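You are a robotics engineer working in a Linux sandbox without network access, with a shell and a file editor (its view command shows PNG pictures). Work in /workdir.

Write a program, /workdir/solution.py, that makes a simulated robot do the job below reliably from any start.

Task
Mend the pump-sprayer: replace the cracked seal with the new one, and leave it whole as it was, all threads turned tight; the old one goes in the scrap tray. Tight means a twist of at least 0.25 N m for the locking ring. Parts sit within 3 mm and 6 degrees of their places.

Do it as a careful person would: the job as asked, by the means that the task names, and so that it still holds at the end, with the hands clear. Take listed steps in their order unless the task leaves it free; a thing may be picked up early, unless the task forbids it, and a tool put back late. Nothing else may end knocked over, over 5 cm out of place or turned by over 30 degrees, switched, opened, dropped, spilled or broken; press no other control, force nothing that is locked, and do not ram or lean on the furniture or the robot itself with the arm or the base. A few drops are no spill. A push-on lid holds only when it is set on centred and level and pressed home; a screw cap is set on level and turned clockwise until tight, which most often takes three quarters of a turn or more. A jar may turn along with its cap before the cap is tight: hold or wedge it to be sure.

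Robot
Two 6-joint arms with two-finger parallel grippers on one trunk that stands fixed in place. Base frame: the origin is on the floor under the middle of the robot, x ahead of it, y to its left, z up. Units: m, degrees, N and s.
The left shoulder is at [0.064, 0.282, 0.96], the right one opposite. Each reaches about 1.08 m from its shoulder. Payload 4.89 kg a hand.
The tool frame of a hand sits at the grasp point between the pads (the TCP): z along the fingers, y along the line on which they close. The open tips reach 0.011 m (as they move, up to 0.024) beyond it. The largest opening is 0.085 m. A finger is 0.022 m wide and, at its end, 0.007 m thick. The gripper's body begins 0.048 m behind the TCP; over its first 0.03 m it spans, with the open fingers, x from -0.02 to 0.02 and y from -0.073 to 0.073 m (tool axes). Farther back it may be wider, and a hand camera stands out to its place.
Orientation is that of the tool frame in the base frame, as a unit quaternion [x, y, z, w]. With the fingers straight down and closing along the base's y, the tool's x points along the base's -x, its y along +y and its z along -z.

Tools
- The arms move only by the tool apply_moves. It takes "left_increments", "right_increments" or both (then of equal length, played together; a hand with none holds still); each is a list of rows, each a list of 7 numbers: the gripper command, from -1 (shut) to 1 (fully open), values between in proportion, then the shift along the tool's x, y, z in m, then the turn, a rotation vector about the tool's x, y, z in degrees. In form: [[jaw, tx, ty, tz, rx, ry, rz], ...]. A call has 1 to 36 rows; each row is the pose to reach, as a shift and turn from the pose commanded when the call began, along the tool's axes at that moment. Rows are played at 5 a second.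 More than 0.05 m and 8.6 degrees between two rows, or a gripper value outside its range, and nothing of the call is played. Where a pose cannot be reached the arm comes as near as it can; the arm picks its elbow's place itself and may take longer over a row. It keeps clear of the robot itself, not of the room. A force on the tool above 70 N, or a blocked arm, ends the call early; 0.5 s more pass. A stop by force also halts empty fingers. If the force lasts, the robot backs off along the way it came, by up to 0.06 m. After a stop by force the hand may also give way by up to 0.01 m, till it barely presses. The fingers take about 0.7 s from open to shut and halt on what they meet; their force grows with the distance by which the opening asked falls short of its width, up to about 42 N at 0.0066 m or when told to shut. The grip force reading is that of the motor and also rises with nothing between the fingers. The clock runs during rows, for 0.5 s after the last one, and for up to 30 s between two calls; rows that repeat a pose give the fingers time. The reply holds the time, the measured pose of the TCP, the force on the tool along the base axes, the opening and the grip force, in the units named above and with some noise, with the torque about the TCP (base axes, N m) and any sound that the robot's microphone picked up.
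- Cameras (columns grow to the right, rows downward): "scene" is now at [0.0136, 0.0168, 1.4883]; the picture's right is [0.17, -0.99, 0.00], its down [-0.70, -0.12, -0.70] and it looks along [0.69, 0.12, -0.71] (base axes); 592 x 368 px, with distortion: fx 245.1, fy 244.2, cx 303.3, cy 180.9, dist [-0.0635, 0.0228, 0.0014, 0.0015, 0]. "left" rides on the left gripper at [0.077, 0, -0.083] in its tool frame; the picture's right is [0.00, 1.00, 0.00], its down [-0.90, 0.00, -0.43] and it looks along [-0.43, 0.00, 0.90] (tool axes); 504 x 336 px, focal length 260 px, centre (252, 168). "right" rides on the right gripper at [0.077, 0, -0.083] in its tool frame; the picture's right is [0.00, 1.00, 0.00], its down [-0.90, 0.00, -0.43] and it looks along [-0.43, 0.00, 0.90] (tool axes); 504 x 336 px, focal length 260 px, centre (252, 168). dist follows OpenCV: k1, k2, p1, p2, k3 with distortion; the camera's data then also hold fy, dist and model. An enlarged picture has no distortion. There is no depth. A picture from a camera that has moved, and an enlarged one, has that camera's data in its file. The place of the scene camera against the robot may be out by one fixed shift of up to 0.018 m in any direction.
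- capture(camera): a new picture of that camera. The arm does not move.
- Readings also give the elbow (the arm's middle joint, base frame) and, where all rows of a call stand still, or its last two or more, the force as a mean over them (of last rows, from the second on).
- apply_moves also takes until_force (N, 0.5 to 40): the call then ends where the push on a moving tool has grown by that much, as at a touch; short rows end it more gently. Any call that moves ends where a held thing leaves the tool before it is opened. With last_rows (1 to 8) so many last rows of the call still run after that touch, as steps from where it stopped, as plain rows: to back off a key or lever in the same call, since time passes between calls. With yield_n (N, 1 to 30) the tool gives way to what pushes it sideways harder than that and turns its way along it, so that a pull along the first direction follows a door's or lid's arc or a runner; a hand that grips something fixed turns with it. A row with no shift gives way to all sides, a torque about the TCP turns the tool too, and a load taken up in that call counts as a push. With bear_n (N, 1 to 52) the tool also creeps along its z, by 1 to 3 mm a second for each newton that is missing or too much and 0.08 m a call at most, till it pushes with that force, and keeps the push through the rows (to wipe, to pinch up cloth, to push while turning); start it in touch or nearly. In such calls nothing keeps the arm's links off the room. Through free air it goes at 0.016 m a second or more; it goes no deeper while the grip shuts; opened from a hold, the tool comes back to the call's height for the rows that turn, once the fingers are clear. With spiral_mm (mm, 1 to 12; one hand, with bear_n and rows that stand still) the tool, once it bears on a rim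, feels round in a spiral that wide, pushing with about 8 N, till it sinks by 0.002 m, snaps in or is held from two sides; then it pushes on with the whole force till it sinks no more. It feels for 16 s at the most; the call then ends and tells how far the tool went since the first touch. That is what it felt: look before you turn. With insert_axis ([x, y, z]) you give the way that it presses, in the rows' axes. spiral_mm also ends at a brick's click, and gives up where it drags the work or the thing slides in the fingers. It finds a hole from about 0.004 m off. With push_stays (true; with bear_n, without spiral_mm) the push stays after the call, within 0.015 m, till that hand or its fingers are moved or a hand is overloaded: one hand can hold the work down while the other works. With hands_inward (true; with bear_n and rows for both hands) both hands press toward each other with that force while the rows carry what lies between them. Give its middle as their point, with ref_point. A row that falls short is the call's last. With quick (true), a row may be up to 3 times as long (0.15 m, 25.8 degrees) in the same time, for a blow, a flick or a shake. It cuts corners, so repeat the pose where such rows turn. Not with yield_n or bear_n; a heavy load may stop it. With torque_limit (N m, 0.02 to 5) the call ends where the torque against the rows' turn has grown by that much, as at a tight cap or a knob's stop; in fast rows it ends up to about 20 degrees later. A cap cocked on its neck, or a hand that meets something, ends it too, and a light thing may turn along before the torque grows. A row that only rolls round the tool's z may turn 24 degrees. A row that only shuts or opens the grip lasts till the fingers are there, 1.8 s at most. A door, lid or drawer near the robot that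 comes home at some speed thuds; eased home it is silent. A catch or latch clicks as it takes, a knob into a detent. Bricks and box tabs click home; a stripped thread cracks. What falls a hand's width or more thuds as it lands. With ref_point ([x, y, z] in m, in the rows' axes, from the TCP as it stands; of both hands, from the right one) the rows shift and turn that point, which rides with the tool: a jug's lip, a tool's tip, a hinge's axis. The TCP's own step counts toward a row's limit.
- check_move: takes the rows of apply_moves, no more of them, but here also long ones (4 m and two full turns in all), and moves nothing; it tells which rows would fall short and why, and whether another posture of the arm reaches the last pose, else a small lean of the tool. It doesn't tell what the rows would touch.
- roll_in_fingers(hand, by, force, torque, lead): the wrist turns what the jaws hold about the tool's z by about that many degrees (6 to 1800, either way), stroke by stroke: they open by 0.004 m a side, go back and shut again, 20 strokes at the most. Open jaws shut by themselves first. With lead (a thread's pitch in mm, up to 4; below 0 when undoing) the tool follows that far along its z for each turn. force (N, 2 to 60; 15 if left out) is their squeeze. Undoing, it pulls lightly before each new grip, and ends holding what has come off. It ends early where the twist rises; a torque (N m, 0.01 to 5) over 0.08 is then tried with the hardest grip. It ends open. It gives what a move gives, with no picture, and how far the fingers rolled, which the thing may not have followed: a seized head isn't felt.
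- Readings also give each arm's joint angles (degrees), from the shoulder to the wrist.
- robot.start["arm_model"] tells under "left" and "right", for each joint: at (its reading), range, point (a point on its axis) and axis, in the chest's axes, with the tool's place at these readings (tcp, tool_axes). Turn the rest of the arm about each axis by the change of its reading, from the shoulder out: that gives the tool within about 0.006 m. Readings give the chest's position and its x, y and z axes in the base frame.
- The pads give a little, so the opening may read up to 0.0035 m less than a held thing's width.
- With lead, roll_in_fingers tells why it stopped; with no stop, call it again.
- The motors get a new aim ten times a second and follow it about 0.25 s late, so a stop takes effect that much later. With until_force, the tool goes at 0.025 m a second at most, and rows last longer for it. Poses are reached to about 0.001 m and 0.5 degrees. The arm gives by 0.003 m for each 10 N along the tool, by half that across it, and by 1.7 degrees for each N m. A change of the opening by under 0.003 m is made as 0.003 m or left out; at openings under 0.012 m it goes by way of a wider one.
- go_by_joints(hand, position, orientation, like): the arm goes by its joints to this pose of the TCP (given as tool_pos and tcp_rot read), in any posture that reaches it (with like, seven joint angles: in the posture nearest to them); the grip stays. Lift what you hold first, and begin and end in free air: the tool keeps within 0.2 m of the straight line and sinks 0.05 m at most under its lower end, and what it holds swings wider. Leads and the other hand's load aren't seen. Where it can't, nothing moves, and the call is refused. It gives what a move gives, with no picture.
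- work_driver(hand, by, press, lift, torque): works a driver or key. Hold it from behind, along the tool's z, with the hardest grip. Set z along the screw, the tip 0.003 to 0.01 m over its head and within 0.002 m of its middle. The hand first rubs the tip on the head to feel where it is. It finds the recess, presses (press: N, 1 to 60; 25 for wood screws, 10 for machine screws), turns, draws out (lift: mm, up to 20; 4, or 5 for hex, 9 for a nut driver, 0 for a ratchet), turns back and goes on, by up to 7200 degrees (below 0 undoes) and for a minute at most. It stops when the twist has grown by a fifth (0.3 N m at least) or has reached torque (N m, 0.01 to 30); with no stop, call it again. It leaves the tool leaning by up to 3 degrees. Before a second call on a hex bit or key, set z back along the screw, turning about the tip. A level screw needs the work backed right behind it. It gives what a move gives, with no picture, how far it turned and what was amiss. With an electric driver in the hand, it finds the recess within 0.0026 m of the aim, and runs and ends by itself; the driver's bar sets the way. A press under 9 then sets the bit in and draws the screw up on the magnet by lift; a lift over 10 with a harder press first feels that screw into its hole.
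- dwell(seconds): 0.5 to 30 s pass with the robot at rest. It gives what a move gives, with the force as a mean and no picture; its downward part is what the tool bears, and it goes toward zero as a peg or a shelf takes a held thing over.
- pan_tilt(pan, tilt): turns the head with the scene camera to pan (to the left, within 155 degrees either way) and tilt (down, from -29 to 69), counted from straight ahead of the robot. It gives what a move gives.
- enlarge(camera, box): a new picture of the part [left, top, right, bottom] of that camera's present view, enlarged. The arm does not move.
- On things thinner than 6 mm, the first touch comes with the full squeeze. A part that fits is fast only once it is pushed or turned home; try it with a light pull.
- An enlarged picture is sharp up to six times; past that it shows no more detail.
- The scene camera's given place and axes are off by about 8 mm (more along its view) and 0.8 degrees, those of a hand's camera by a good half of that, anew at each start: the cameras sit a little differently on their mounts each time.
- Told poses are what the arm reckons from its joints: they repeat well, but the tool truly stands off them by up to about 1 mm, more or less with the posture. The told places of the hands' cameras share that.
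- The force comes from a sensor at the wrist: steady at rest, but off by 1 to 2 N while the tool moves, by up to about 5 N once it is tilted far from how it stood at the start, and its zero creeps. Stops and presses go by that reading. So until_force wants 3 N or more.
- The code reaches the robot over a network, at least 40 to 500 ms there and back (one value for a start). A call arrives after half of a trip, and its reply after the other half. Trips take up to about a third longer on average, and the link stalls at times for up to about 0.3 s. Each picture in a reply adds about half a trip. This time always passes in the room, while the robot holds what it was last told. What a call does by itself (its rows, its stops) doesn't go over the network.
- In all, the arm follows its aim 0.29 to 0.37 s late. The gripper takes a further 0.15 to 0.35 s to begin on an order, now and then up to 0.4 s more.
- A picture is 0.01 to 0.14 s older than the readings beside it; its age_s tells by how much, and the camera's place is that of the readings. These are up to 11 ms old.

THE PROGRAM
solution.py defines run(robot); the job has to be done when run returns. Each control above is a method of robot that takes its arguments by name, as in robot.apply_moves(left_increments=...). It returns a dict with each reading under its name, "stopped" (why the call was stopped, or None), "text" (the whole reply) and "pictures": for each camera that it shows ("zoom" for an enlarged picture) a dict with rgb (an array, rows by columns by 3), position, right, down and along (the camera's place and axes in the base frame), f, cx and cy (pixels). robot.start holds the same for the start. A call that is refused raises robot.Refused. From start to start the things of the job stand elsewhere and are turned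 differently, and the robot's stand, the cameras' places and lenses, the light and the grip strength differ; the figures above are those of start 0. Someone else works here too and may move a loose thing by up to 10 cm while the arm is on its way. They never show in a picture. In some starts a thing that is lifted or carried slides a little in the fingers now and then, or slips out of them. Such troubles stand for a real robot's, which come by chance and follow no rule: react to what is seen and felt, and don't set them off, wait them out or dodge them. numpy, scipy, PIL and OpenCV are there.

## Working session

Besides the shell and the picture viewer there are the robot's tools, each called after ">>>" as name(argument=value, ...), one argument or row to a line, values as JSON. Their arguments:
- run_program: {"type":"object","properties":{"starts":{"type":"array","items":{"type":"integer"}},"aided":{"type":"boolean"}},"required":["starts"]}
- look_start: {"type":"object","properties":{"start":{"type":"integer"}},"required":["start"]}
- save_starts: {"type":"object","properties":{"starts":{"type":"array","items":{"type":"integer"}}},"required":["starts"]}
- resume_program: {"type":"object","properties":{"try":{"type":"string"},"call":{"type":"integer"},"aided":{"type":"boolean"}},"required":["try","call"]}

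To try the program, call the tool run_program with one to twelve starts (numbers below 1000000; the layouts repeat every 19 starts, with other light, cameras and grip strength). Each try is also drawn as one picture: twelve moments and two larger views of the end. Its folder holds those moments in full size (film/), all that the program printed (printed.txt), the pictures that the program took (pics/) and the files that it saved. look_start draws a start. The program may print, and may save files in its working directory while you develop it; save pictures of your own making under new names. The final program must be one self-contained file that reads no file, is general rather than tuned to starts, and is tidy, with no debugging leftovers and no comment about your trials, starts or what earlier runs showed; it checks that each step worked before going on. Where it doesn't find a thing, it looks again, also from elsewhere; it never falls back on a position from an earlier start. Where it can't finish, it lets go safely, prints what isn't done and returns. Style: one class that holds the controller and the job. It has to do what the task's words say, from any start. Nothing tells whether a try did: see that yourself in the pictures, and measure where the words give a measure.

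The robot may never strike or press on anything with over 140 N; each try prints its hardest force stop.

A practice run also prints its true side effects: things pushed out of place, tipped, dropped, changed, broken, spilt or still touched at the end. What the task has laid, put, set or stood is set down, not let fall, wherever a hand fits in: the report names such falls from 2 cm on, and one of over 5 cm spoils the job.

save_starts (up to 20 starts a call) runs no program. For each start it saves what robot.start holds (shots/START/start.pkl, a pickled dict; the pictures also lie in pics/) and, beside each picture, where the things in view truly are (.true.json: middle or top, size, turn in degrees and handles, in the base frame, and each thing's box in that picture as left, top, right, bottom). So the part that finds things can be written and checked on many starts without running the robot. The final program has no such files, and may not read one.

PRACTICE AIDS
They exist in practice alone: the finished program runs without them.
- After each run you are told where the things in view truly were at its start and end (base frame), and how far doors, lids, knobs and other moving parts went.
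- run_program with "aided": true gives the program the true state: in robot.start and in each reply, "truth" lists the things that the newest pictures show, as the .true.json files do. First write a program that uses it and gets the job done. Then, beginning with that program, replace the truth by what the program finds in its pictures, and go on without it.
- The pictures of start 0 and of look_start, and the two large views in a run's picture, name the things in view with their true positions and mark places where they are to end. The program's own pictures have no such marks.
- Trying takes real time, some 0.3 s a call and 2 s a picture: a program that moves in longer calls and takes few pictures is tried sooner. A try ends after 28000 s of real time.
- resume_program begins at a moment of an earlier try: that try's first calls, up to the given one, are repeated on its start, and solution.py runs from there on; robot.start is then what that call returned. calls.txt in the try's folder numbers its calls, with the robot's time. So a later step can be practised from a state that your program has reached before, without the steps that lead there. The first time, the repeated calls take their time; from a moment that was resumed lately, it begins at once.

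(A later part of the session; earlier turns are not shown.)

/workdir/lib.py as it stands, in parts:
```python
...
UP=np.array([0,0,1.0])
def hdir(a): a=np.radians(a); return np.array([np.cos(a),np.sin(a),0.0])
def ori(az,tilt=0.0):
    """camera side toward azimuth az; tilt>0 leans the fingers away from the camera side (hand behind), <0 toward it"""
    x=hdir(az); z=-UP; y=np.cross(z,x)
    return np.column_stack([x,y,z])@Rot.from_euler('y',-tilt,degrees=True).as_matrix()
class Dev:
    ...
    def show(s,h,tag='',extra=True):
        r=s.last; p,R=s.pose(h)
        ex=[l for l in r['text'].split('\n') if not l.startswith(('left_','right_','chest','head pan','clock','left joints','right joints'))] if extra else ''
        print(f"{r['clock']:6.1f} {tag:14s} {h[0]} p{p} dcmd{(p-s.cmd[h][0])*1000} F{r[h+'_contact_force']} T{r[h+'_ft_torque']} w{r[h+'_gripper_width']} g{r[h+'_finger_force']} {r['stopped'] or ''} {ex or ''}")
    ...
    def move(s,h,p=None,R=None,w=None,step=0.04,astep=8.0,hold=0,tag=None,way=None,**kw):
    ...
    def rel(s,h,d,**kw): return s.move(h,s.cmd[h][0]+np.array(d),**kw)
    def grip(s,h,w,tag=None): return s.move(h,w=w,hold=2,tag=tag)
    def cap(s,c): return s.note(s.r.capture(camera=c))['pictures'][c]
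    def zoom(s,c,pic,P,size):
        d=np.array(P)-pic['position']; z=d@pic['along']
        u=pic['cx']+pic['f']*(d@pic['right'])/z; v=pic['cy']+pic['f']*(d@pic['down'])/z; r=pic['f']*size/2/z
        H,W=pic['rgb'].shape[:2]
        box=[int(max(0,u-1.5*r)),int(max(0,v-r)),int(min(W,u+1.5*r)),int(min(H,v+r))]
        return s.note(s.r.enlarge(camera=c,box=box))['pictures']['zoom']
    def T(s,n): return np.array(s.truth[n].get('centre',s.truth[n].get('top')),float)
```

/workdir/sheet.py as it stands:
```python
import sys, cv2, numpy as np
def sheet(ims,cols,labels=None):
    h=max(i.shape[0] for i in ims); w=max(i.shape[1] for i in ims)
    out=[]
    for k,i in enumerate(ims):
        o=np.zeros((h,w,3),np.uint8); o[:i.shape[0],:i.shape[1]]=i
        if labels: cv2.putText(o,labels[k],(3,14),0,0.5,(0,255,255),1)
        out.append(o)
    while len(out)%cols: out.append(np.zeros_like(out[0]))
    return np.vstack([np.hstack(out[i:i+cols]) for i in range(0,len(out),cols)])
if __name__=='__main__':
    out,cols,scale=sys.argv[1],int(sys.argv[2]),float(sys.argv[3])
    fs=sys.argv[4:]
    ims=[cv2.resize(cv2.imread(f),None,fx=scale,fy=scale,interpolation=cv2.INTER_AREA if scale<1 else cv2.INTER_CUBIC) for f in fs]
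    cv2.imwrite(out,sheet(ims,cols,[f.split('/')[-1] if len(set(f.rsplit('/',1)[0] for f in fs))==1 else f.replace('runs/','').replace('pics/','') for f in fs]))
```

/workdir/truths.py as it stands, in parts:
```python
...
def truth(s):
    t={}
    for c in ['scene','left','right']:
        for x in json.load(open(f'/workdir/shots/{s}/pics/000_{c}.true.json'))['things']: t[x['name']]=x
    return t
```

>>> run_program(
  starts=[0],
  aided=true,
)

```text
start 0: the program ran to its end; ended at 30 s after 23 calls; force stops 0; side effects: ps plunger is still touched; picture: runs/004_start0/film.png
truly, at the start (base frame, m): pump sprayer tank middle [0.627, 0.055, 0.985], turned -60.0 degrees; new seal middle [0.535, 0.038, 0.917], turned 116.0 degrees; pump barrel middle [0.625, 0.058, 1.036], turned -60.0 degrees; pump plunger middle [0.625, 0.058, 1.069], turned -60.0 degrees; locking ring middle [0.625, 0.058, 1.061], turned -60.0 degrees; scrap top [0.411, 0.131, 0.914], turned -67.0 degrees; parts block middle [0.497, 0.257, 0.935], turned -45.0 degrees; scrap tray middle [0.411, 0.131, 0.922], turned -67.0 degrees; leaflet middle [0.766, 0.321, 1.043], turned -41.0 degrees
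truly, at the end (base frame, m): pump sprayer tank middle [0.627, 0.055, 0.985], turned -60.0 degrees; new seal middle [0.535, 0.038, 0.917], turned 116.0 degrees; pump barrel middle [0.625, 0.058, 1.036], turned -60.0 degrees; pump plunger middle [0.625, 0.058, 1.128], turned -61.0 degrees; locking ring middle [0.625, 0.058, 1.061], turned -60.0 degrees; scrap top [0.411, 0.131, 0.914], turned -67.0 degrees; scrap tray middle [0.411, 0.131, 0.922], turned -67.0 degrees; parts block middle [0.497, 0.257, 0.935], turned -45.0 degrees; leaflet middle [0.766, 0.321, 1.043], turned -41.0 degrees
[-0.03, -0.04, 0.0] w0.0416 g23.2  
  16.2 up             l p[0.6247 0.0579 1.1241] dcmd[-0.3 -0.1  0.1] F[0.2, -0.2, -0.7] T[0.04, 0.04, 0.0] w0.0416 g23.3  
  17.9 up             l p[0.6248 0.0576 1.1259] dcmd[-0.2 -0.4 -0.1] F[-0.1, -0.3, -0.5] T[0.04, 0.0, 0.0] w0.0416 g23.2  
  19.5 up             l p[0.6247 0.0578 1.128 ] dcmd[-0.3 -0.2 -0. ] F[0.4, -0.1, -0.9] T[0.01, 0.06, 0.0] w0.0416 g23.2  
  21.2 up             l p[0.6248 0.0576 1.1298] dcmd[-0.2 -0.4 -0.2] F[0.2, -0.1, -0.5] T[0.02, 0.03, 0.0] w0.0416 g22.8  
  22.9 up             l p[0.6249 0.0576 1.14  ] dcmd[-0.1 -0.4 -0. ] F[0.0, -0.1, -0.7] T[0.02, 0.01, 0.0] w0.0416 g22.4  
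  24.5 up             l p[0.6246 0.0576 1.1504] dcmd[-0.4 -0.4  0.4] F[0.2, 0.1, -0.9] T[-0.02, 0.02, -0.01] w0.0416 g22.6  
  26.2 up             l p[0.6248 0.0577 1.1606] dcmd[-0.2 -0.3  0.6] F[0.0, 0.0, -1.2] T[0.01, 0.0, -0.02] w0.0416 g23.1  
  27.9 up             l p[0.6249 0.0577 1.1696] dcmd[-0.1 -0.3 -0.4] F[0.0, -0.3, -0.7] T[0.03, 0.0, 0.0] w0.0416 g22.9  
  29.5 up             l p[0.6249 0.0577 1.1798] dcmd[-0.1 -0.3 -0.2] F[0.3, -0.1, -0.8] T[0.01, 0.07, -0.02] w0.0416 g23.0  
{'pump sprayer tank': {'name': 'pump sprayer tank', 'centre': [0.627, 0.055, 0.985], 'size': [0.222, 0.11, 0.15], 'yaw': -60.0, 'tilt': 0, 'foot_top_z': [0.91, 1.06]}, 'new seal': {'name': 'new seal', 'centre': [0.535, 0.038, 0.917], 'size': [0.045, 0.045, 0.014], 'yaw': 116.0, 'tilt': 0, 'foot_top_z': [0.91, 0.924]}, 'pump barrel': {'name': 'pump barrel', 'centre': [0.625, 0.058, 1.036], 'size': [0.043, 0.043, 0.104], 'yaw': -60.0, 'tilt': 0, 'foot_top_z': [0.984, 1.088]}, 'pump plunger': {'name': 'pump plunger', 'centre': [0.625, 0.058, 1.128], 'size': [0.042, 0.042, 0.098], 'yaw': -61.0, 'tilt': 0, 'foot_top_z': [1.079, 1.177]}, 'locking ring': {'name': 'locking ring', 'centre': [0.625, 0.058, 1.061], 'size': [0.057, 0.057, 0.03], 'yaw': -60.0, 'tilt': 0, 'foot_top_z': [1.046, 1.076]}, 'scrap': {'name': 'scrap', 'top': [0.411, 0.131, 0.914], 'size': [0.094, 0.079], 'yaw': -67.0}, 'parts block': {'name': 'parts block', 'centre': [0.497, 0.257, 0.935], 'size': [0.048, 0.11, 0.05], 'yaw': -45.0, 'tilt': 0, 'foot_top_z': [0.91, 0.96]}, 'scrap tray': {'name': 'scrap tray', 'centre': [0.411, 0.131, 0.922], 'size': [0.1, 0.085, 0.025], 'yaw': -67.0, 'tilt': 0, 'foot_top_z': [0.91, 0.935]}, 'leaflet': {'name': 'leaflet', 'centre': [0.766, 0.321, 1.043], 'size': [0.42, 0.193, 0.265], 'yaw':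 -41.0, 'tilt': 0, 'foot_top_z': [0.91, 1.175]}}
```

```bash
cd /workdir; head -7 runs/004_start0/printed.txt | cut -c1-300; ls runs/004_start0/pics/*.png; python3 sheet.py tmp/a.png 3 1 $(ls runs/004_start0/pics/*.png | grep -v 000_)
```

```text
<class 'list'>
   1.8 r              r p[ 0.4783 -0.0271  1.25  ] dcmd[ 0.5243 -0.1     0.    ] F[-0.3, -0.1, -0.2] T[0.03, -0.06, 0.0] w0.0851 g0.0  
   4.2 r              r p[ 0.452  -0.0423  1.0502] dcmd[ 0.2051 -0.3     0.2   ] F[-0.9, -1.4, -0.3] T[0.15, -0.07, 0.1] w0.0851 g0.0  
   8.0 l              l p[0.6251 0.0581 1.2   ] dcmd[0.1 0.1 0. ] F[-0.5, 0.3, 0.6] T[-0.04, -0.08, 0.0] w0.0851 g0.1  
  10.0 l              l p[0.6249 0.0577 1.12  ] dcmd[-0.1 -0.3  0. ] F[0.1, 0.2, 0.0] T[-0.02, 0.03, 0.0] w0.0851 g0.2  
  12.2 grip           l p[0.6249 0.0577 1.1203] dcmd[-0.1 -0.3  0.3] F[-0.1, 0.0, 0.5] T[0.01, -0.01, 0.01] w0.0416 g22.6  
  14.5 up             l p[0.6247 0.0575 1.1224] dcmd[-0.3 -0.5  0.4] F[-0.3, 0.2, -0.4] T[-0.03, -0.04, 0.0] w0.0416 g23.2  
runs/004_start0/pics/000_left.png
runs/004_start0/pics/000_right.png
runs/004_start0/pics/000_scene.png
runs/004_start0/pics/003_right.png
runs/004_start0/pics/004_zoom.png
runs/004_start0/pics/005_zoom.png
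runs/004_start0/pics/007_zoom.png
runs/004_start0/pics/009_left.png
runs/004_start0/pics/013_left.png
runs/004_start0/pics/014_zoom.png
runs/004_start0/pics/027_zoom.png
```

View /workdir/tmp/a.png

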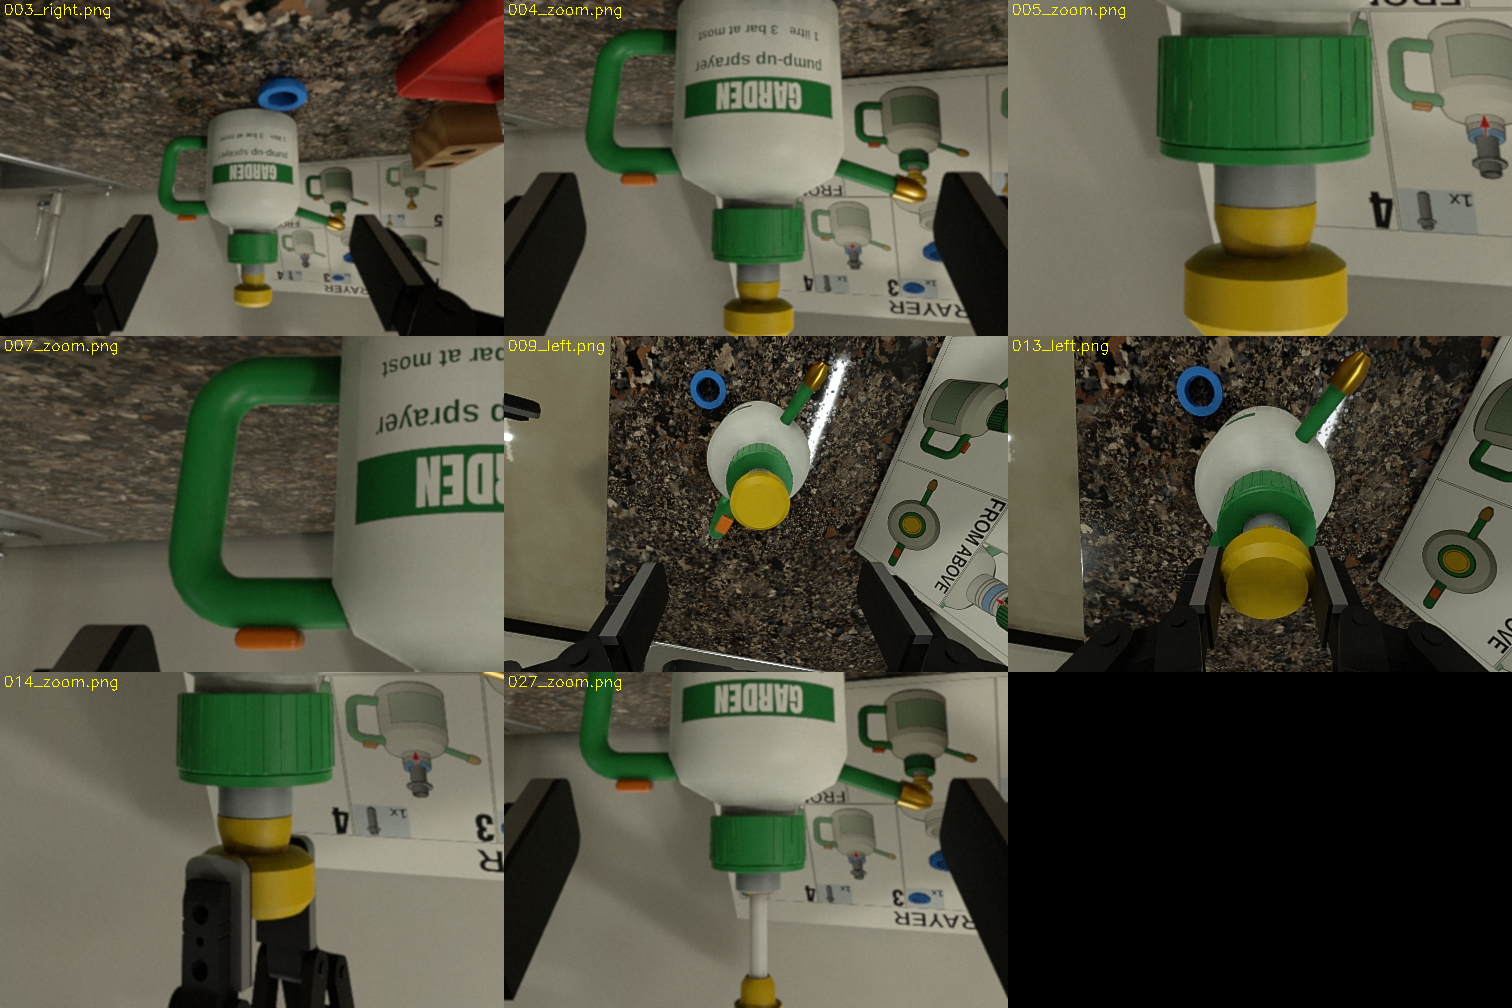

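```bash
cd /workdir; cat > rect.py <<'EOF'
import sys, json, cv2, numpy as np
def load(f):
    c=json.load(open(f.replace('.png','.json'))); c={k:(np.array(v,float) if isinstance(v,list) else v) for k,v in c.items()}
    c['rgb']=cv2.imread(f)[:,:,::-1].copy(); return c
def proj(c,P):
    d=P-c['position']; z=d@c['along']
    return c['cx']+c['f']*(d@c['right'])/z, c['cy']+c['f']*(d@c['down'])/z
def rect(c,o,eu,ev,ur,vr,ppm=4,grid=10):
    """rectify on plane o+u*eu+v*ev, (mm ranges), v up"""
    us=np.arange(ur[0],ur[1],1/ppm); vs=np.arange(vr[1],vr[0],-1/ppm)
    U,V=np.meshgrid(us,vs); P=o+U[...,None]*eu/1000+V[...,None]*ev/1000
    x,y=proj(c,P)
    im=cv2.remap(c['rgb'][:,:,::-1].copy(),(x-.5).astype('f4'),(y-.5).astype('f4'),cv2.INTER_LINEAR)
    for u in range(int(np.ceil(ur[0]/grid))*grid,int(ur[1]),grid):
        X=int((u-ur[0])*ppm); im[::4,X]=(255,255,0); cv2.putText(im,str(u),(X+1,10),0,0.35,(0,255,255),1)
    for v in range(int(np.ceil(vr[0]/grid))*grid+grid,int(vr[1]),grid):
        Y=int((vr[1]-v)*ppm); im[Y,::4]=(255,255,0); cv2.putText(im,str(v),(1,Y-1),0,0.35,(0,255,255),1)
    return im
EOF
python3 -c "
from rect import *
a=np.radians(-60); eu=np.array([np.cos(a),np.sin(a),0]); o=np.array([.625,.058,.91])
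cv2.imwrite('tmp/a.png',rect(load('runs/004_start0/pics/004_zoom.png'),o,eu,np.array([0,0,1.]),(-130,130),(0,215),4))
"
cat > e2.py <<'EOF'
def run(robot):
    d=Dev(robot)
    c=d.T('locking ring'); yaw=d.truth['pump sprayer tank']['yaw']
    ax=np.array([c[0],c[1],0])
    a=yaw-90
    d.move('right',ax+hdir(a)*0.17+UP*1.25,ori(a,0))
    d.move('right',ax+hdir(a)*0.20+UP*1.10,ori(a,50),tag='r')
    p=d.cap('right')
    d.move('left',ax+UP*1.2,ori(150))
    d.move('left',ax+UP*1.12,tag='l',hold=2)
    d.zoom('right',p,ax+UP*1.09,0.12)
    d.grip('left',0.0,'grip')
    d.rel('left',[0,0,0.085],step=0.01,hold=2,tag='up')
    d.zoom('right',p,ax+UP*1.14,0.13)
    d.cap('left')
    d.rel('left',[0,0,0.02])
    b=d.T('parts block'); by=d.truth['parts block']['yaw']
    h1=b-hdir(by+90)*0.0275; h1[2]=0
    h2=b+hdir(by+90)*0.0275; h2[2]=0
    d.move('left',h1+UP*1.225)
    d.move('left',h1+UP*1.08,hold=2)
    q=d.cap('left'); d.zoom('left',q,h1+UP*0.96,0.1)
    d.move('left',h1+UP*1.0,step=0.005,until_force=4,tag='park')
    d.cap('left')
    print(d.truth['pump plunger'])
    d.grip('left',0.06,'open')
    d.rel('left',[0,0,0.08],hold=2)
    d.cap('left')
    print(d.truth['pump plunger'])
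    d.move('left',h1+UP*1.2); d.move('left',ax+UP*1.2);d.move('left',ax+UP*1.13,w=0.085,hold=2)
    q=d.cap('left'); d.zoom('left',q,ax+UP*1.08,0.08)
EOF
cat lib.py e2.py > solution.py
```

```text
(no output)
```

View /workdir/tmp/a.png

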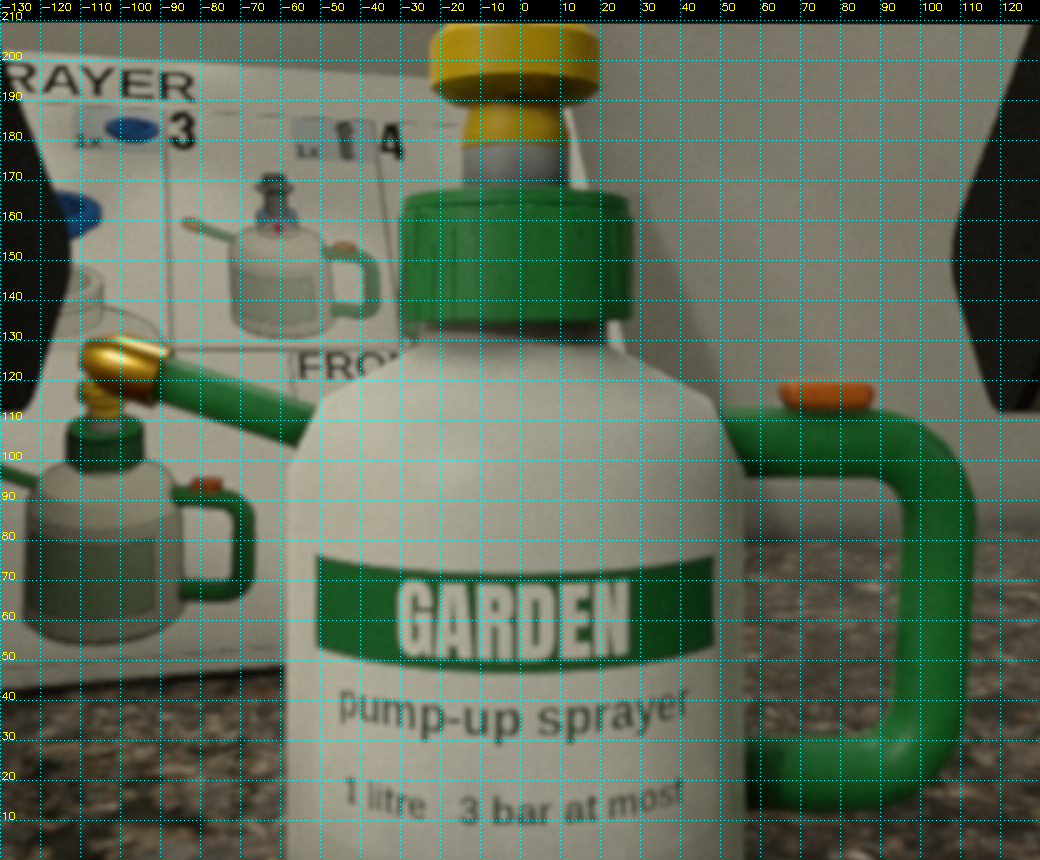

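>>> run_program(
  starts=[0],
  aided=true,
)

```text
start 0: the program ran to its end; ended at 35 s after 25 calls; force stops 0; side effects: none; picture: runs/005_start0/film.png
truly, at the start (base frame, m): pump sprayer tank middle [0.627, 0.055, 0.985], turned -60.0 degrees; new seal middle [0.535, 0.038, 0.917], turned 116.0 degrees; pump barrel middle [0.625, 0.058, 1.036], turned -60.0 degrees; pump plunger middle [0.625, 0.058, 1.069], turned -60.0 degrees; locking ring middle [0.625, 0.058, 1.061], turned -60.0 degrees; scrap top [0.411, 0.131, 0.914], turned -67.0 degrees; parts block middle [0.497, 0.257, 0.935], turned -45.0 degrees; scrap tray middle [0.411, 0.131, 0.922], turned -67.0 degrees; leaflet middle [0.766, 0.321, 1.043], turned -41.0 degrees
truly, at the end (base frame, m): pump sprayer tank middle [0.627, 0.055, 0.985], turned -60.0 degrees; new seal middle [0.535, 0.038, 0.917], turned 116.0 degrees; pump barrel middle [0.625, 0.058, 1.036], turned -60.0 degrees; pump plunger middle [0.478, 0.238, 0.964], turned -60.0 degrees; locking ring middle [0.625, 0.058, 1.061], turned -60.0 degrees; scrap top [0.411, 0.131, 0.914], turned -67.0 degrees; scrap tray middle [0.411, 0.131, 0.922], turned -67.0 degrees; parts block middle [0.497, 0.257, 0.935], turned -45.0 degrees; leaflet middle [0.766, 0.321, 1.043], turned -41.0 degrees
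   4.0 r              r p[ 0.4513 -0.0421  1.0998] dcmd[-0.4949 -0.1    -0.2   ] F[-0.7, -0.5, -0.5] T[0.08, -0.06, 0.04] w0.0851 g0.0  
   8.5 l              l p[0.6253 0.058  1.1203] dcmd[0.3 0.  0.3] F[-0.2, 0.1, 0.2] T[-0.01, -0.01, 0.01] w0.0851 g0.0  
  11.3 grip           l p[0.6253 0.058  1.1205] dcmd[0.3 0.  0.5] F[-0.1, -0.5, 1.0] T[0.07, 0.02, 0.0] w0.0416 g41.7  
  14.3 up             l p[0.6249 0.0582 1.205 ] dcmd[-0.1  0.2  0. ] F[0.2, 0.2, -1.0] T[-0.03, 0.02, -0.01] w0.0416 g41.6  
  24.6 park           l p[0.478  0.2374 1.0155] dcmd[ 0.4454 -0.1546 15.5   ] F[0.2, -0.5, 1.2] T[0.02, 0.0, 0.01] w0.0416 g42.2 stopped in row 15 (left hand): the force on the tool changed by as much as was asked; the commanded pose now lies on the row's line, as far along as the tool got ["stopped in row 15 (left hand): the force on the tool changed by as much as was asked; the commanded pose now lies on the row's line, as far along as the tool got"]
{'name': 'pump plunger', 'centre': [0.478, 0.238, 0.964], 'size': [0.042, 0.042, 0.098], 'yaw': -60.0, 'tilt': 0, 'foot_top_z': [0.915, 1.013]}
  26.8 open           l p[0.4779 0.2374 1.0155] dcmd[-0.1  0.   0. ] F[0.0, 0.0, 0.4] T[-0.01, 0.0, 0.02] w0.0596 g0.1  
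{'name': 'pump plunger', 'centre': [0.478, 0.238, 0.964], 'size': [0.042, 0.042, 0.098], 'yaw': -60.0, 'tilt': 0, 'foot_top_z': [0.915, 1.013]}
```

```bash
cd /workdir; python3 sheet.py tmp/a.png 3 1 $(ls runs/005_start0/pics/*.png | grep -v 000_ | tail -9); tail -3 runs/005_start0/calls.txt
```

```text
23 34.0 s apply_moves
24 34.2 s capture
25 34.5 s enlarge
```

View /workdir/tmp/a.png

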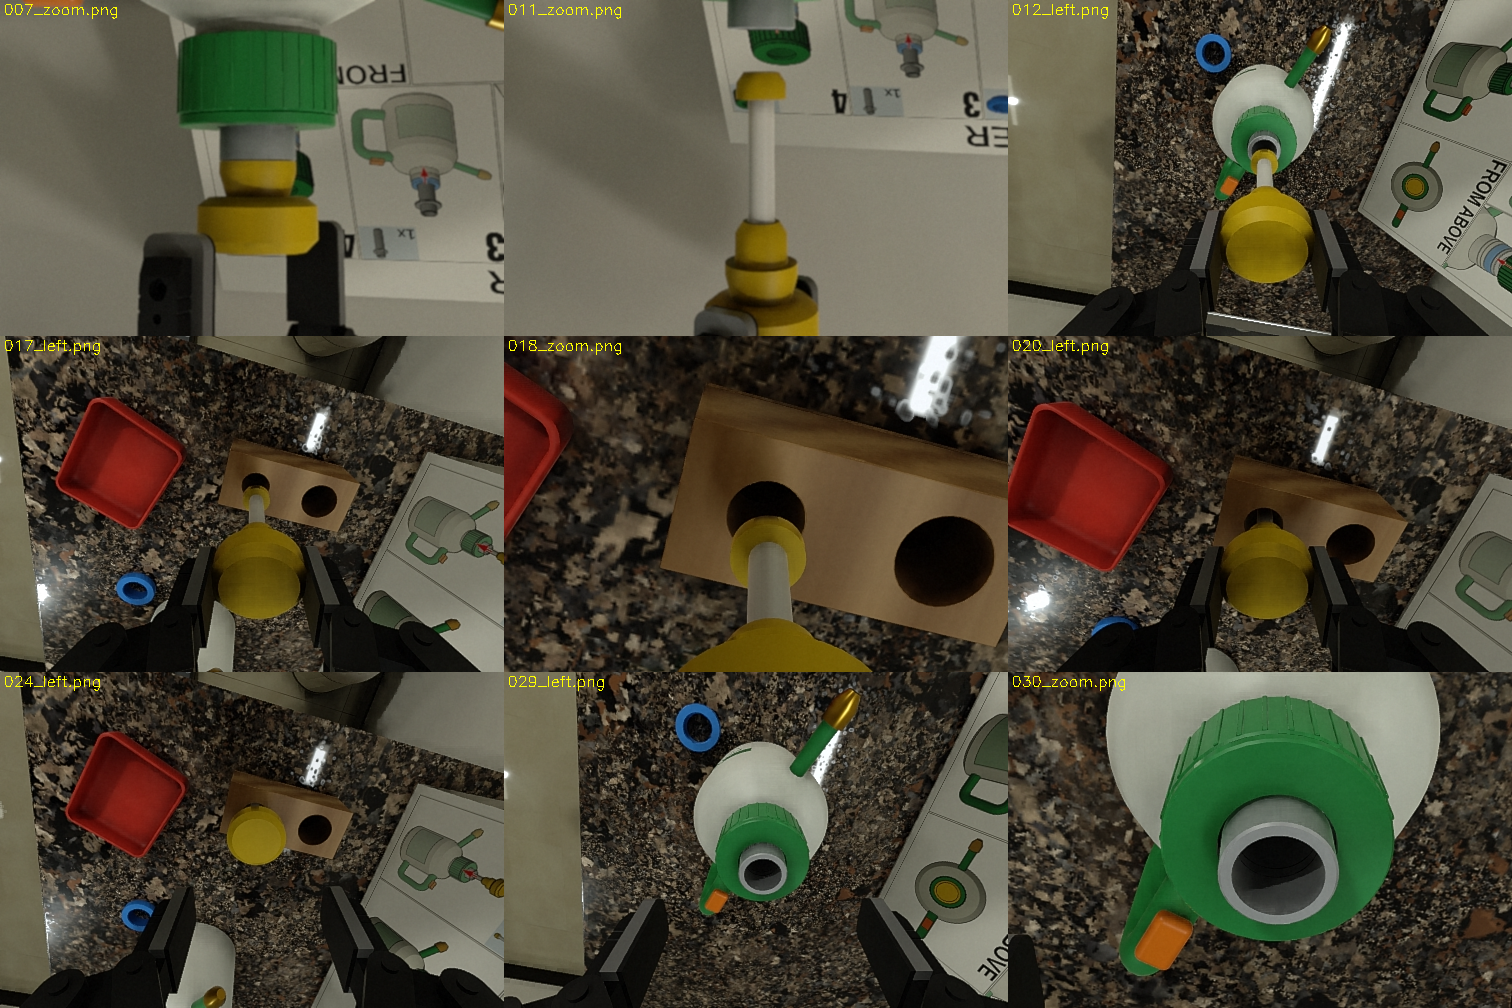

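```bash
cd /workdir; cat > e3.py <<'EOF'
def run(robot):
    d=Dev(robot)
    ax=np.array([.625,.058,0]); yaw=-60
    R=ori(yaw,55); G=ax+hdir(yaw)*0.104+UP*(0.91+0.078)
    d.move('right',d.cmd['right'][0]+UP*0.08,w=0.06)
    d.move('right',G-R[:,2]*0.07+UP*0.08,R,tag='r')
    d.move('right',G-R[:,2]*0.07)
    d.cap('right')
    d.move('right',G,step=0.02,hold=2,tag='r')
    d.grip('right',0.0,'hold')
    d.cap('right')
    d.move('left',ax+UP*1.068,ori(150),step=0.02,hold=2,tag='l')
    d.grip('left',0.0,'grip')
    sc=d.cap('scene'); d.zoom('scene',sc,ax+UP*1.03,0.3)
    az=150
    for i in range(16):
        az+=2 if i<6 else 12
        d.move('left',None,ori(az),astep=4,hold=2,tag=f'az{az}')
        if i%3==0: d.show('right')
    d.cap('left')
    print(d.truth['locking ring'],d.truth['pump sprayer tank'])
    print(d.last['text'])
EOF
cat lib.py e3.py > solution.py
```

```text
(no output)
```

>>> resume_program(
  try="005_start0",
  call=23,
  aided=true,
)

```text
start 0: the program ran to its end; ended at 78 s after 28 calls; force stops 0; side effects: ps ring is still touched; ps tank is still touched; picture: runs/006_start0/film.png
truly, at the start (base frame, m): pump sprayer tank middle [0.627, 0.055, 0.985], turned -60.0 degrees; new seal middle [0.535, 0.038, 0.917], turned 116.0 degrees; pump barrel middle [0.625, 0.058, 1.036], turned -60.0 degrees; pump plunger middle [0.625, 0.058, 1.069], turned -60.0 degrees; locking ring middle [0.625, 0.058, 1.061], turned -60.0 degrees; scrap top [0.411, 0.131, 0.914], turned -67.0 degrees; parts block middle [0.497, 0.257, 0.935], turned -45.0 degrees; scrap tray middle [0.411, 0.131, 0.922], turned -67.0 degrees; leaflet middle [0.766, 0.321, 1.043], turned -41.0 degrees
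truly, at the end (base frame, m): pump sprayer tank middle [0.627, 0.055, 0.985], turned -60.0 degrees; new seal middle [0.535, 0.038, 0.917], turned 116.0 degrees; pump barrel middle [0.625, 0.058, 1.036], turned -60.0 degrees; pump plunger middle [0.478, 0.238, 0.964], turned -60.0 degrees; locking ring middle [0.625, 0.058, 1.062], turned 72.0 degrees; scrap top [0.411, 0.131, 0.914], turned -67.0 degrees; parts block middle [0.497, 0.257, 0.935], turned -45.0 degrees; scrap tray middle [0.411, 0.131, 0.922], turned -67.0 degrees; leaflet middle [0.766, 0.321, 1.043], turned -41.0 degrees
03, 0.05, -0.03] w0.0568 g41.3  
  66.1 az210          l p[0.6252 0.0586 1.0692] dcmd[0.2 0.6 1.2] F[0.3, 0.3, 2.9] T[0.03, 0.07, -0.04] w0.0568 g41.0  
  66.1                r p[ 0.6774 -0.0316  0.9877] dcmd[ 0.4     0.4666 -0.3   ] F[-0.9, -2.3, 0.3] T[0.11, 0.04, -0.16] w0.0177 g42.3  
  68.0 az222          l p[0.6251 0.0585 1.0693] dcmd[0.1 0.5 1.3] F[-0.6, 2.2, 2.9] T[0.05, 0.02, -0.06] w0.0568 g40.9  
  69.8 az234          l p[0.625  0.0586 1.0694] dcmd[0.  0.6 1.4] F[-1.3, 2.7, 3.2] T[0.02, -0.05, -0.05] w0.0568 g41.5  
  71.7 az246          l p[0.6249 0.0586 1.0696] dcmd[-0.1  0.6  1.6] F[-1.1, 2.7, 3.0] T[0.01, -0.01, -0.05] w0.0568 g41.0  
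  71.7                r p[ 0.6775 -0.0319  0.9876] dcmd[ 0.5     0.1666 -0.4   ] F[-0.5, -3.3, 0.2] T[0.16, 0.02, -0.13] w0.0177 g41.8  
  73.5 az258          l p[0.6247 0.0587 1.0697] dcmd[-0.3  0.7  1.7] F[-0.9, 2.7, 3.3] T[0.0, 0.03, -0.05] w0.0568 g41.2  
  75.4 az270          l p[0.6245 0.0587 1.0698] dcmd[-0.5  0.7  1.8] F[-1.6, 3.2, 5.1] T[-0.01, 0.02, -0.05] w0.0568 g41.4  
  77.3 az282          l p[0.6249 0.0584 1.07  ] dcmd[-0.1  0.4  2. ] F[-3.5, 3.3, 5.4] T[-0.04, 0.1, -0.04] w0.0568 g41.3  
  77.3                r p[ 0.6776 -0.032   0.9876] dcmd[ 0.6     0.0666 -0.4   ] F[0.5, -3.7, 0.0] T[0.15, 0.09, -0.2] w0.0177 g41.9  
{'name': 'locking ring', 'centre': [0.625, 0.058, 1.062], 'size': [0.057, 0.057, 0.03], 'yaw': 72.0, 'tilt': 0, 'foot_top_z': [1.047, 1.078]} {'name': 'pump sprayer tank', 'centre': [0.627, 0.055, 0.985], 'size': [0.222, 0.11, 0.15], 'yaw': -60.0, 'tilt': 0, 'foot_top_z': [0.91, 1.06]}
clock: 77.3
left_tool_pos: [0.6249, 0.0584, 1.07]
left_tcp_rot: [0.777, -0.629, -0.004, -0.001]
left_contact_force: [-3.5, 3.3, 5.4]
left_mean force: [-2.89, 3.17, 5.36]
left_ft_torque: [-0.04, 0.1, -0.04]
left_gripper_width: 0.0568
left_finger_force: 41.3
left_joint angles: [21.2, 23.4, 0.0, 72.1, 95.1, 90.3, 123.1]
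left_elbow: [0.2148, 0.3529, 1.35]
right_tool_pos: [0.6776, -0.032, 0.9876]
right_tcp_rot: [0.768, -0.444, -0.401, -0.231]
right_contact_force: [0.5, -3.7, 0.0]
right_mean force: [0.22, -3.66, 0.0]
right_ft_torque: [0.15, 0.09, -0.2]
right_gripper_width: 0.0177
right_finger_force: 41.9
right_joint angles: [6.5, 40.1, 0.0, 66.2, 76.4, 41.3, -127.2]
right_elbow: [0.3311, -0.382, 1.2849]
left joints allow a turn about the tool's z of: [290.0, -50.0]
chest position: [-0.0002, 0.0001, 0.9601]
chest axes: [[1.0, 0.0, 0.0002], [0.0, 1.0, 0.0], [-0.0002, 0.0, 1.0]]
head pan, tilt: [9.6, 45.4]
```

```bash
cd /workdir; head -20 runs/006_start0/printed.txt | cut -c1-200; python3 sheet.py tmp/a.png 3 1 $(ls runs/006_start0/pics/*.png | tail -5); tail -3 runs/006_start0/calls.txt
```

```text
  38.5 r              r p[ 0.7058 -0.0812  1.1085] dcmd[0.1297 0.5251 0.3496] F[-2.4, -0.7, 0.2] T[-0.01, -0.13, -0.31] w0.0605 g0.1  
  42.2 r              r p[ 0.6774 -0.0315  0.9877] dcmd[ 0.4     0.5666 -0.3   ] F[-1.5, -1.3, 0.1] T[0.1, -0.04, -0.26] w0.0605 g0.0  
  44.5 hold           r p[ 0.6774 -0.0316  0.9877] dcmd[ 0.4     0.4666 -0.3   ] F[-1.7, -1.7, 0.5] T[0.09, -0.05, -0.26] w0.0177 g41.5  
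  46.8 l              l p[0.6256 0.0577 1.0684] dcmd[ 0.6 -0.3  0.4] F[-0.1, 0.3, 0.2] T[-0.05, 0.0, 0.01] w0.0851 g0.1  
  49.1 grip           l p[0.6257 0.0579 1.0686] dcmd[ 0.7 -0.1  0.6] F[-0.3, 0.6, 0.3] T[-0.08, -0.01, 0.01] w0.0568 g41.5  
  51.2 az152          l p[0.6254 0.0578 1.0686] dcmd[ 0.4 -0.2  0.6] F[-0.7, -0.2, 0.1] T[-0.01, 0.0, -0.37] w0.0568 g41.4  
  51.2                r p[ 0.6777 -0.0314  0.9877] dcmd[ 0.7     0.6666 -0.3   ] F[0.9, -0.8, 0.3] T[0.11, 0.0, -0.04] w0.0177 g41.9  
  52.7 az154          l p[0.6254 0.0578 1.0687] dcmd[ 0.4 -0.2  0.7] F[-0.2, -0.4, 0.1] T[0.04, 0.0, -0.35] w0.0568 g41.3  
  54.1 az156          l p[0.6254 0.0578 1.0687] dcmd[ 0.4 -0.2  0.7] F[-0.3, 0.0, 0.0] T[0.01, 0.0, -0.33] w0.0568 g41.4  
  55.6 az158          l p[0.6253 0.0578 1.0687] dcmd[ 0.3 -0.2  0.7] F[-0.4, -0.2, 0.6] T[0.03, -0.01, -0.32] w0.0568 g41.6  
  55.6                r p[ 0.6776 -0.0314  0.9877] dcmd[ 0.6     0.6666 -0.3   ] F[0.5, -0.8, 0.4] T[0.08, 0.01, -0.03] w0.0177 g41.8  
  57.1 az160          l p[0.6253 0.0578 1.0687] dcmd[ 0.3 -0.2  0.7] F[0.4, -0.3, 0.3] T[0.04, 0.08, -0.28] w0.0568 g41.0  
  58.5 az162          l p[0.6253 0.0578 1.0687] dcmd[ 0.3 -0.2  0.7] F[-0.4, -0.2, 0.1] T[0.05, -0.03, -0.26] w0.0568 g41.1  
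  60.4 az174          l p[0.6254 0.058  1.0689] dcmd[0.4 0.  0.9] F[0.1, -0.1, 0.2] T[0.07, -0.01, -0.1] w0.0568 g41.5  
  60.4                r p[ 0.6775 -0.0316  0.9877] dcmd[ 0.5     0.4666 -0.3   ] F[-0.6, -1.8, 0.4] T[0.12, 0.0, -0.1] w0.0177 g41.4  
  62.3 az186          l p[0.6253 0.0583 1.0689] dcmd[0.3 0.3 0.9] F[0.2, 0.2, 2.7] T[0.04, 0.01, -0.04] w0.0568 g41.9  
  64.1 az198          l p[0.6252 0.0584 1.069 ] dcmd[0.2 0.4 1. ] F[0.0, 0.7, 3.2] T[-0.03, 0.05, -0.03] w0.0568 g41.3  
  66.1 az210          l p[0.6252 0.0586 1.0692] dcmd[0.2 0.6 1.2] F[0.3, 0.3, 2.9] T[0.03, 0.07, -0.04] w0.0568 g41.0  
  66.1                r p[ 0.6774 -0.0316  0.9877] dcmd[ 0.4     0.4666 -0.3   ] F[-0.9, -2.3, 0.3] T[0.11, 0.04, -0.16] w0.0177 g42.3  
  68.0 az222          l p[0.6251 0.0585 1.0693] dcmd[0.1 0.5 1.3] F[-0.6, 2.2, 2.9] T[0.05, 0.02, -0.06] w0.0568 g40.9  
49 75.4 s apply_moves
50 77.3 s apply_moves
51 77.5 s capture
```

View /workdir/tmp/a.png

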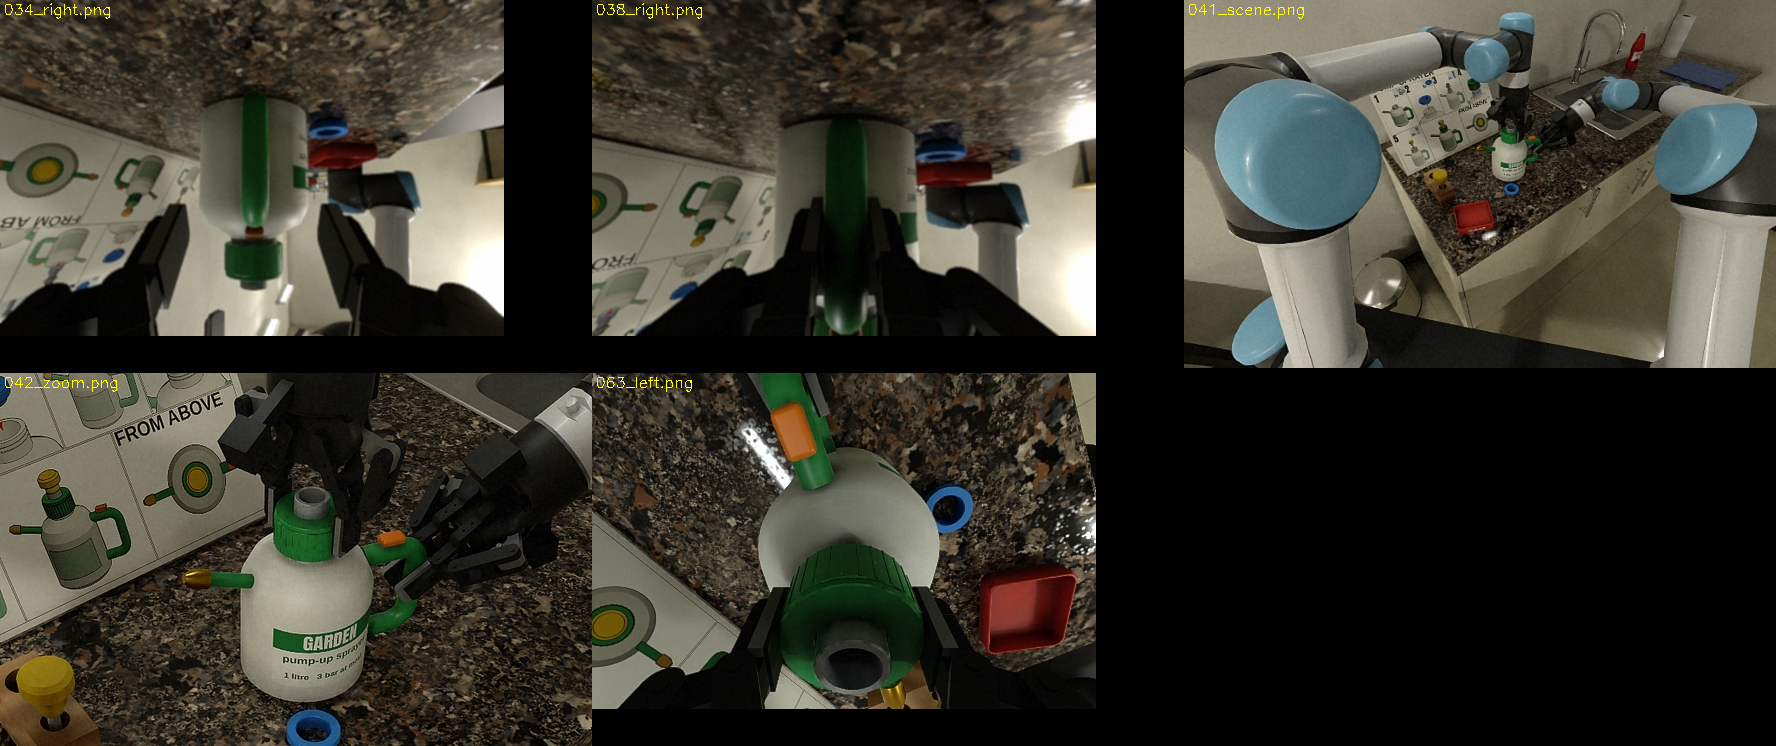

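```bash
cd /workdir; cat > e4.py <<'EOF'
def run(robot):
    d=Dev(robot)
    ax=np.array([.625,.058,0]); yaw=-60
    z=1.0695; tot=132
    for k in range(3):
        d.grip('left',0.07)
        az=30
        d.move('left',ax+UP*z,way=[(ax+UP*z,ori(150)),(ax+UP*z,ori(az))],astep=8,hold=1)
        d.grip('left',0.0,'grip')
        off=False
        for i in range(8):
            az+=30; z+=0.004*30/360; tot+=30
            d.move('left',ax+UP*(z+0.0015),ori(az),astep=8,hold=2,tag=f'tot{tot}')
            if tot>200 and d.last['left_mean force'][2]>-1.5 and abs(d.last['left_ft_torque'][2])<0.03:
                off=True;break
        if off: break
    d.cap('left'); print(d.truth['locking ring'])
    for i in range(4):
        d.rel('left',[0,0,0.002],hold=2,tag='up')
        if d.last['left_mean force'][2]<-8: return
    d.rel('left',[0,0,0.05],step=0.01,hold=2,tag='up')
    d.cap('left'); print(d.truth['locking ring'])
    d.move('left',None,ori(150))
    P=np.array([0.55,0.15,0])
    d.move('left',P+UP*1.13)
    d.move('left',P+UP*0.96)
    d.move('left',P+UP*0.92,step=0.005,until_force=4,tag='set')
    d.grip('left',0.075)
    d.move('left',P+UP*1.15)
    d.move('left',ax+UP*1.15,w=0.06)
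    d.move('left',ax+UP*1.12,hold=2)
    q=d.cap('left'); d.zoom('left',q,ax+UP*1.07,0.07)
    sc=d.cap('scene'); d.zoom('scene',sc,ax+UP*1.07,0.1)
    print(d.truth)
EOF
cat lib.py e4.py > solution.py
```

```text
(no output)
```

>>> resume_program(
  try="006_start0",
  call=50,
  aided=true,
)

```text
start 0: the program ran to its end; ended at 176 s after 48 calls; force stops 0; side effects: ps tank is still touched; picture: runs/007_start0/film.png
truly, at the start (base frame, m): pump sprayer tank middle [0.627, 0.055, 0.985], turned -60.0 degrees; new seal middle [0.535, 0.038, 0.917], turned 116.0 degrees; pump barrel middle [0.625, 0.058, 1.036], turned -60.0 degrees; pump plunger middle [0.625, 0.058, 1.069], turned -60.0 degrees; locking ring middle [0.625, 0.058, 1.061], turned -60.0 degrees; scrap top [0.411, 0.131, 0.914], turned -67.0 degrees; parts block middle [0.497, 0.257, 0.935], turned -45.0 degrees; scrap tray middle [0.411, 0.131, 0.922], turned -67.0 degrees; leaflet middle [0.766, 0.321, 1.043], turned -41.0 degrees
truly, at the end (base frame, m): pump sprayer tank middle [0.628, 0.053, 0.985], turned -60.0 degrees; new seal middle [0.535, 0.038, 0.917], turned 116.0 degrees; pump barrel middle [0.626, 0.056, 1.036], turned -60.0 degrees; pump plunger middle [0.478, 0.238, 0.964], turned -60.0 degrees; locking ring middle [0.496, 0.18, 0.925], turned 165.0 degrees; cracked seal middle [0.626, 0.056, 1.061], turned -60.0 degrees; scrap top [0.411, 0.131, 0.914], turned -67.0 degrees; parts block middle [0.497, 0.257, 0.935], turned -45.0 degrees; scrap tray middle [0.411, 0.131, 0.922], turned -67.0 degrees; leaflet middle [0.766, 0.321, 1.043], turned -41.0 degrees
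up             l p[0.6251 0.0575 1.0811] dcmd[ 0.1    -0.5    -2.5667] F[0.2, 0.2, -0.7] T[-0.04, 0.04, 0.0] w0.0552 g41.4  
 159.4 up             l p[0.6254 0.0576 1.083 ] dcmd[ 0.4    -0.4    -2.6667] F[-0.3, 0.3, -0.7] T[-0.03, -0.05, -0.02] w0.0552 g41.5  
 161.7 up             l p[0.6254 0.0576 1.1332] dcmd[ 0.4    -0.4    -2.4667] F[0.2, -0.3, -0.7] T[0.03, 0.04, 0.01] w0.0552 g41.4  
{'name': 'locking ring', 'centre': [0.626, 0.057, 1.128], 'size': [0.057, 0.057, 0.03], 'yaw': -46.0, 'tilt': 1, 'foot_top_z': [1.113, 1.144]}
 167.6 set            l p[0.5505 0.1506 0.9583] dcmd[ 0.5  0.6 38.3] F[-2.4, 1.6, 2.0] T[-0.18, -0.25, 0.03] w0.0547 g40.3 stopped in row 2 (left hand): the force on the tool changed by as much as was asked; the commanded pose now lies on the row's line, as far along as the tool got ["stopped in row 2 (left hand): the force on the tool changed by as much as was asked; the commanded pose now lies on the row's line, as far along as the tool got"]
{'pump sprayer tank': {'name': 'pump sprayer tank', 'centre': [0.628, 0.053, 0.985], 'size': [0.222, 0.11, 0.15], 'yaw': -60.0, 'tilt': 0, 'foot_top_z': [0.91, 1.06]}, 'new seal': {'name': 'new seal', 'centre': [0.535, 0.038, 0.917], 'size': [0.045, 0.045, 0.014], 'yaw': 116.0, 'tilt': 0, 'foot_top_z': [0.91, 0.924]}, 'pump barrel': {'name': 'pump barrel', 'centre': [0.626, 0.056, 1.036], 'size': [0.043, 0.043, 0.104], 'yaw': -60.0, 'tilt': 0, 'foot_top_z': [0.984, 1.088]}, 'pump plunger': {'name': 'pump plunger', 'centre': [0.478, 0.238, 0.964], 'size': [0.042, 0.042, 0.098], 'yaw': -60.0, 'tilt': 0, 'foot_top_z': [0.915, 1.013]}, 'locking ring': {'name': 'locking ring', 'centre': [0.496, 0.18, 0.925], 'size': [0.057, 0.057, 0.03], 'yaw': 165.0, 'tilt': 180, 'foot_top_z': [0.91, 0.94]}, 'scrap': {'name':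 'scrap', 'top': [0.411, 0.131, 0.914], 'size': [0.094, 0.079], 'yaw': -67.0}, 'parts block': {'name': 'parts block', 'centre': [0.497, 0.257, 0.935], 'size': [0.048, 0.11, 0.05], 'yaw': -45.0, 'tilt': 0, 'foot_top_z': [0.91, 0.96]}, 'scrap tray': {'name': 'scrap tray', 'centre': [0.411, 0.131, 0.922], 'size': [0.1, 0.085, 0.025], 'yaw': -67.0, 'tilt': 0, 'foot_top_z': [0.91, 0.935]}, 'leaflet': {'name': 'leaflet', 'centre': [0.766, 0.321, 1.043], 'size': [0.42, 0.193, 0.265], 'yaw': -41.0, 'tilt': 0, 'foot_top_z': [0.91, 1.175]}, 'cracked seal': {'name': 'cracked seal', 'centre': [0.626, 0.056, 1.061], 'size': [0.045, 0.045, 0.014], 'yaw': -60.0, 'tilt': 0, 'foot_top_z': [1.054, 1.068]}}
```

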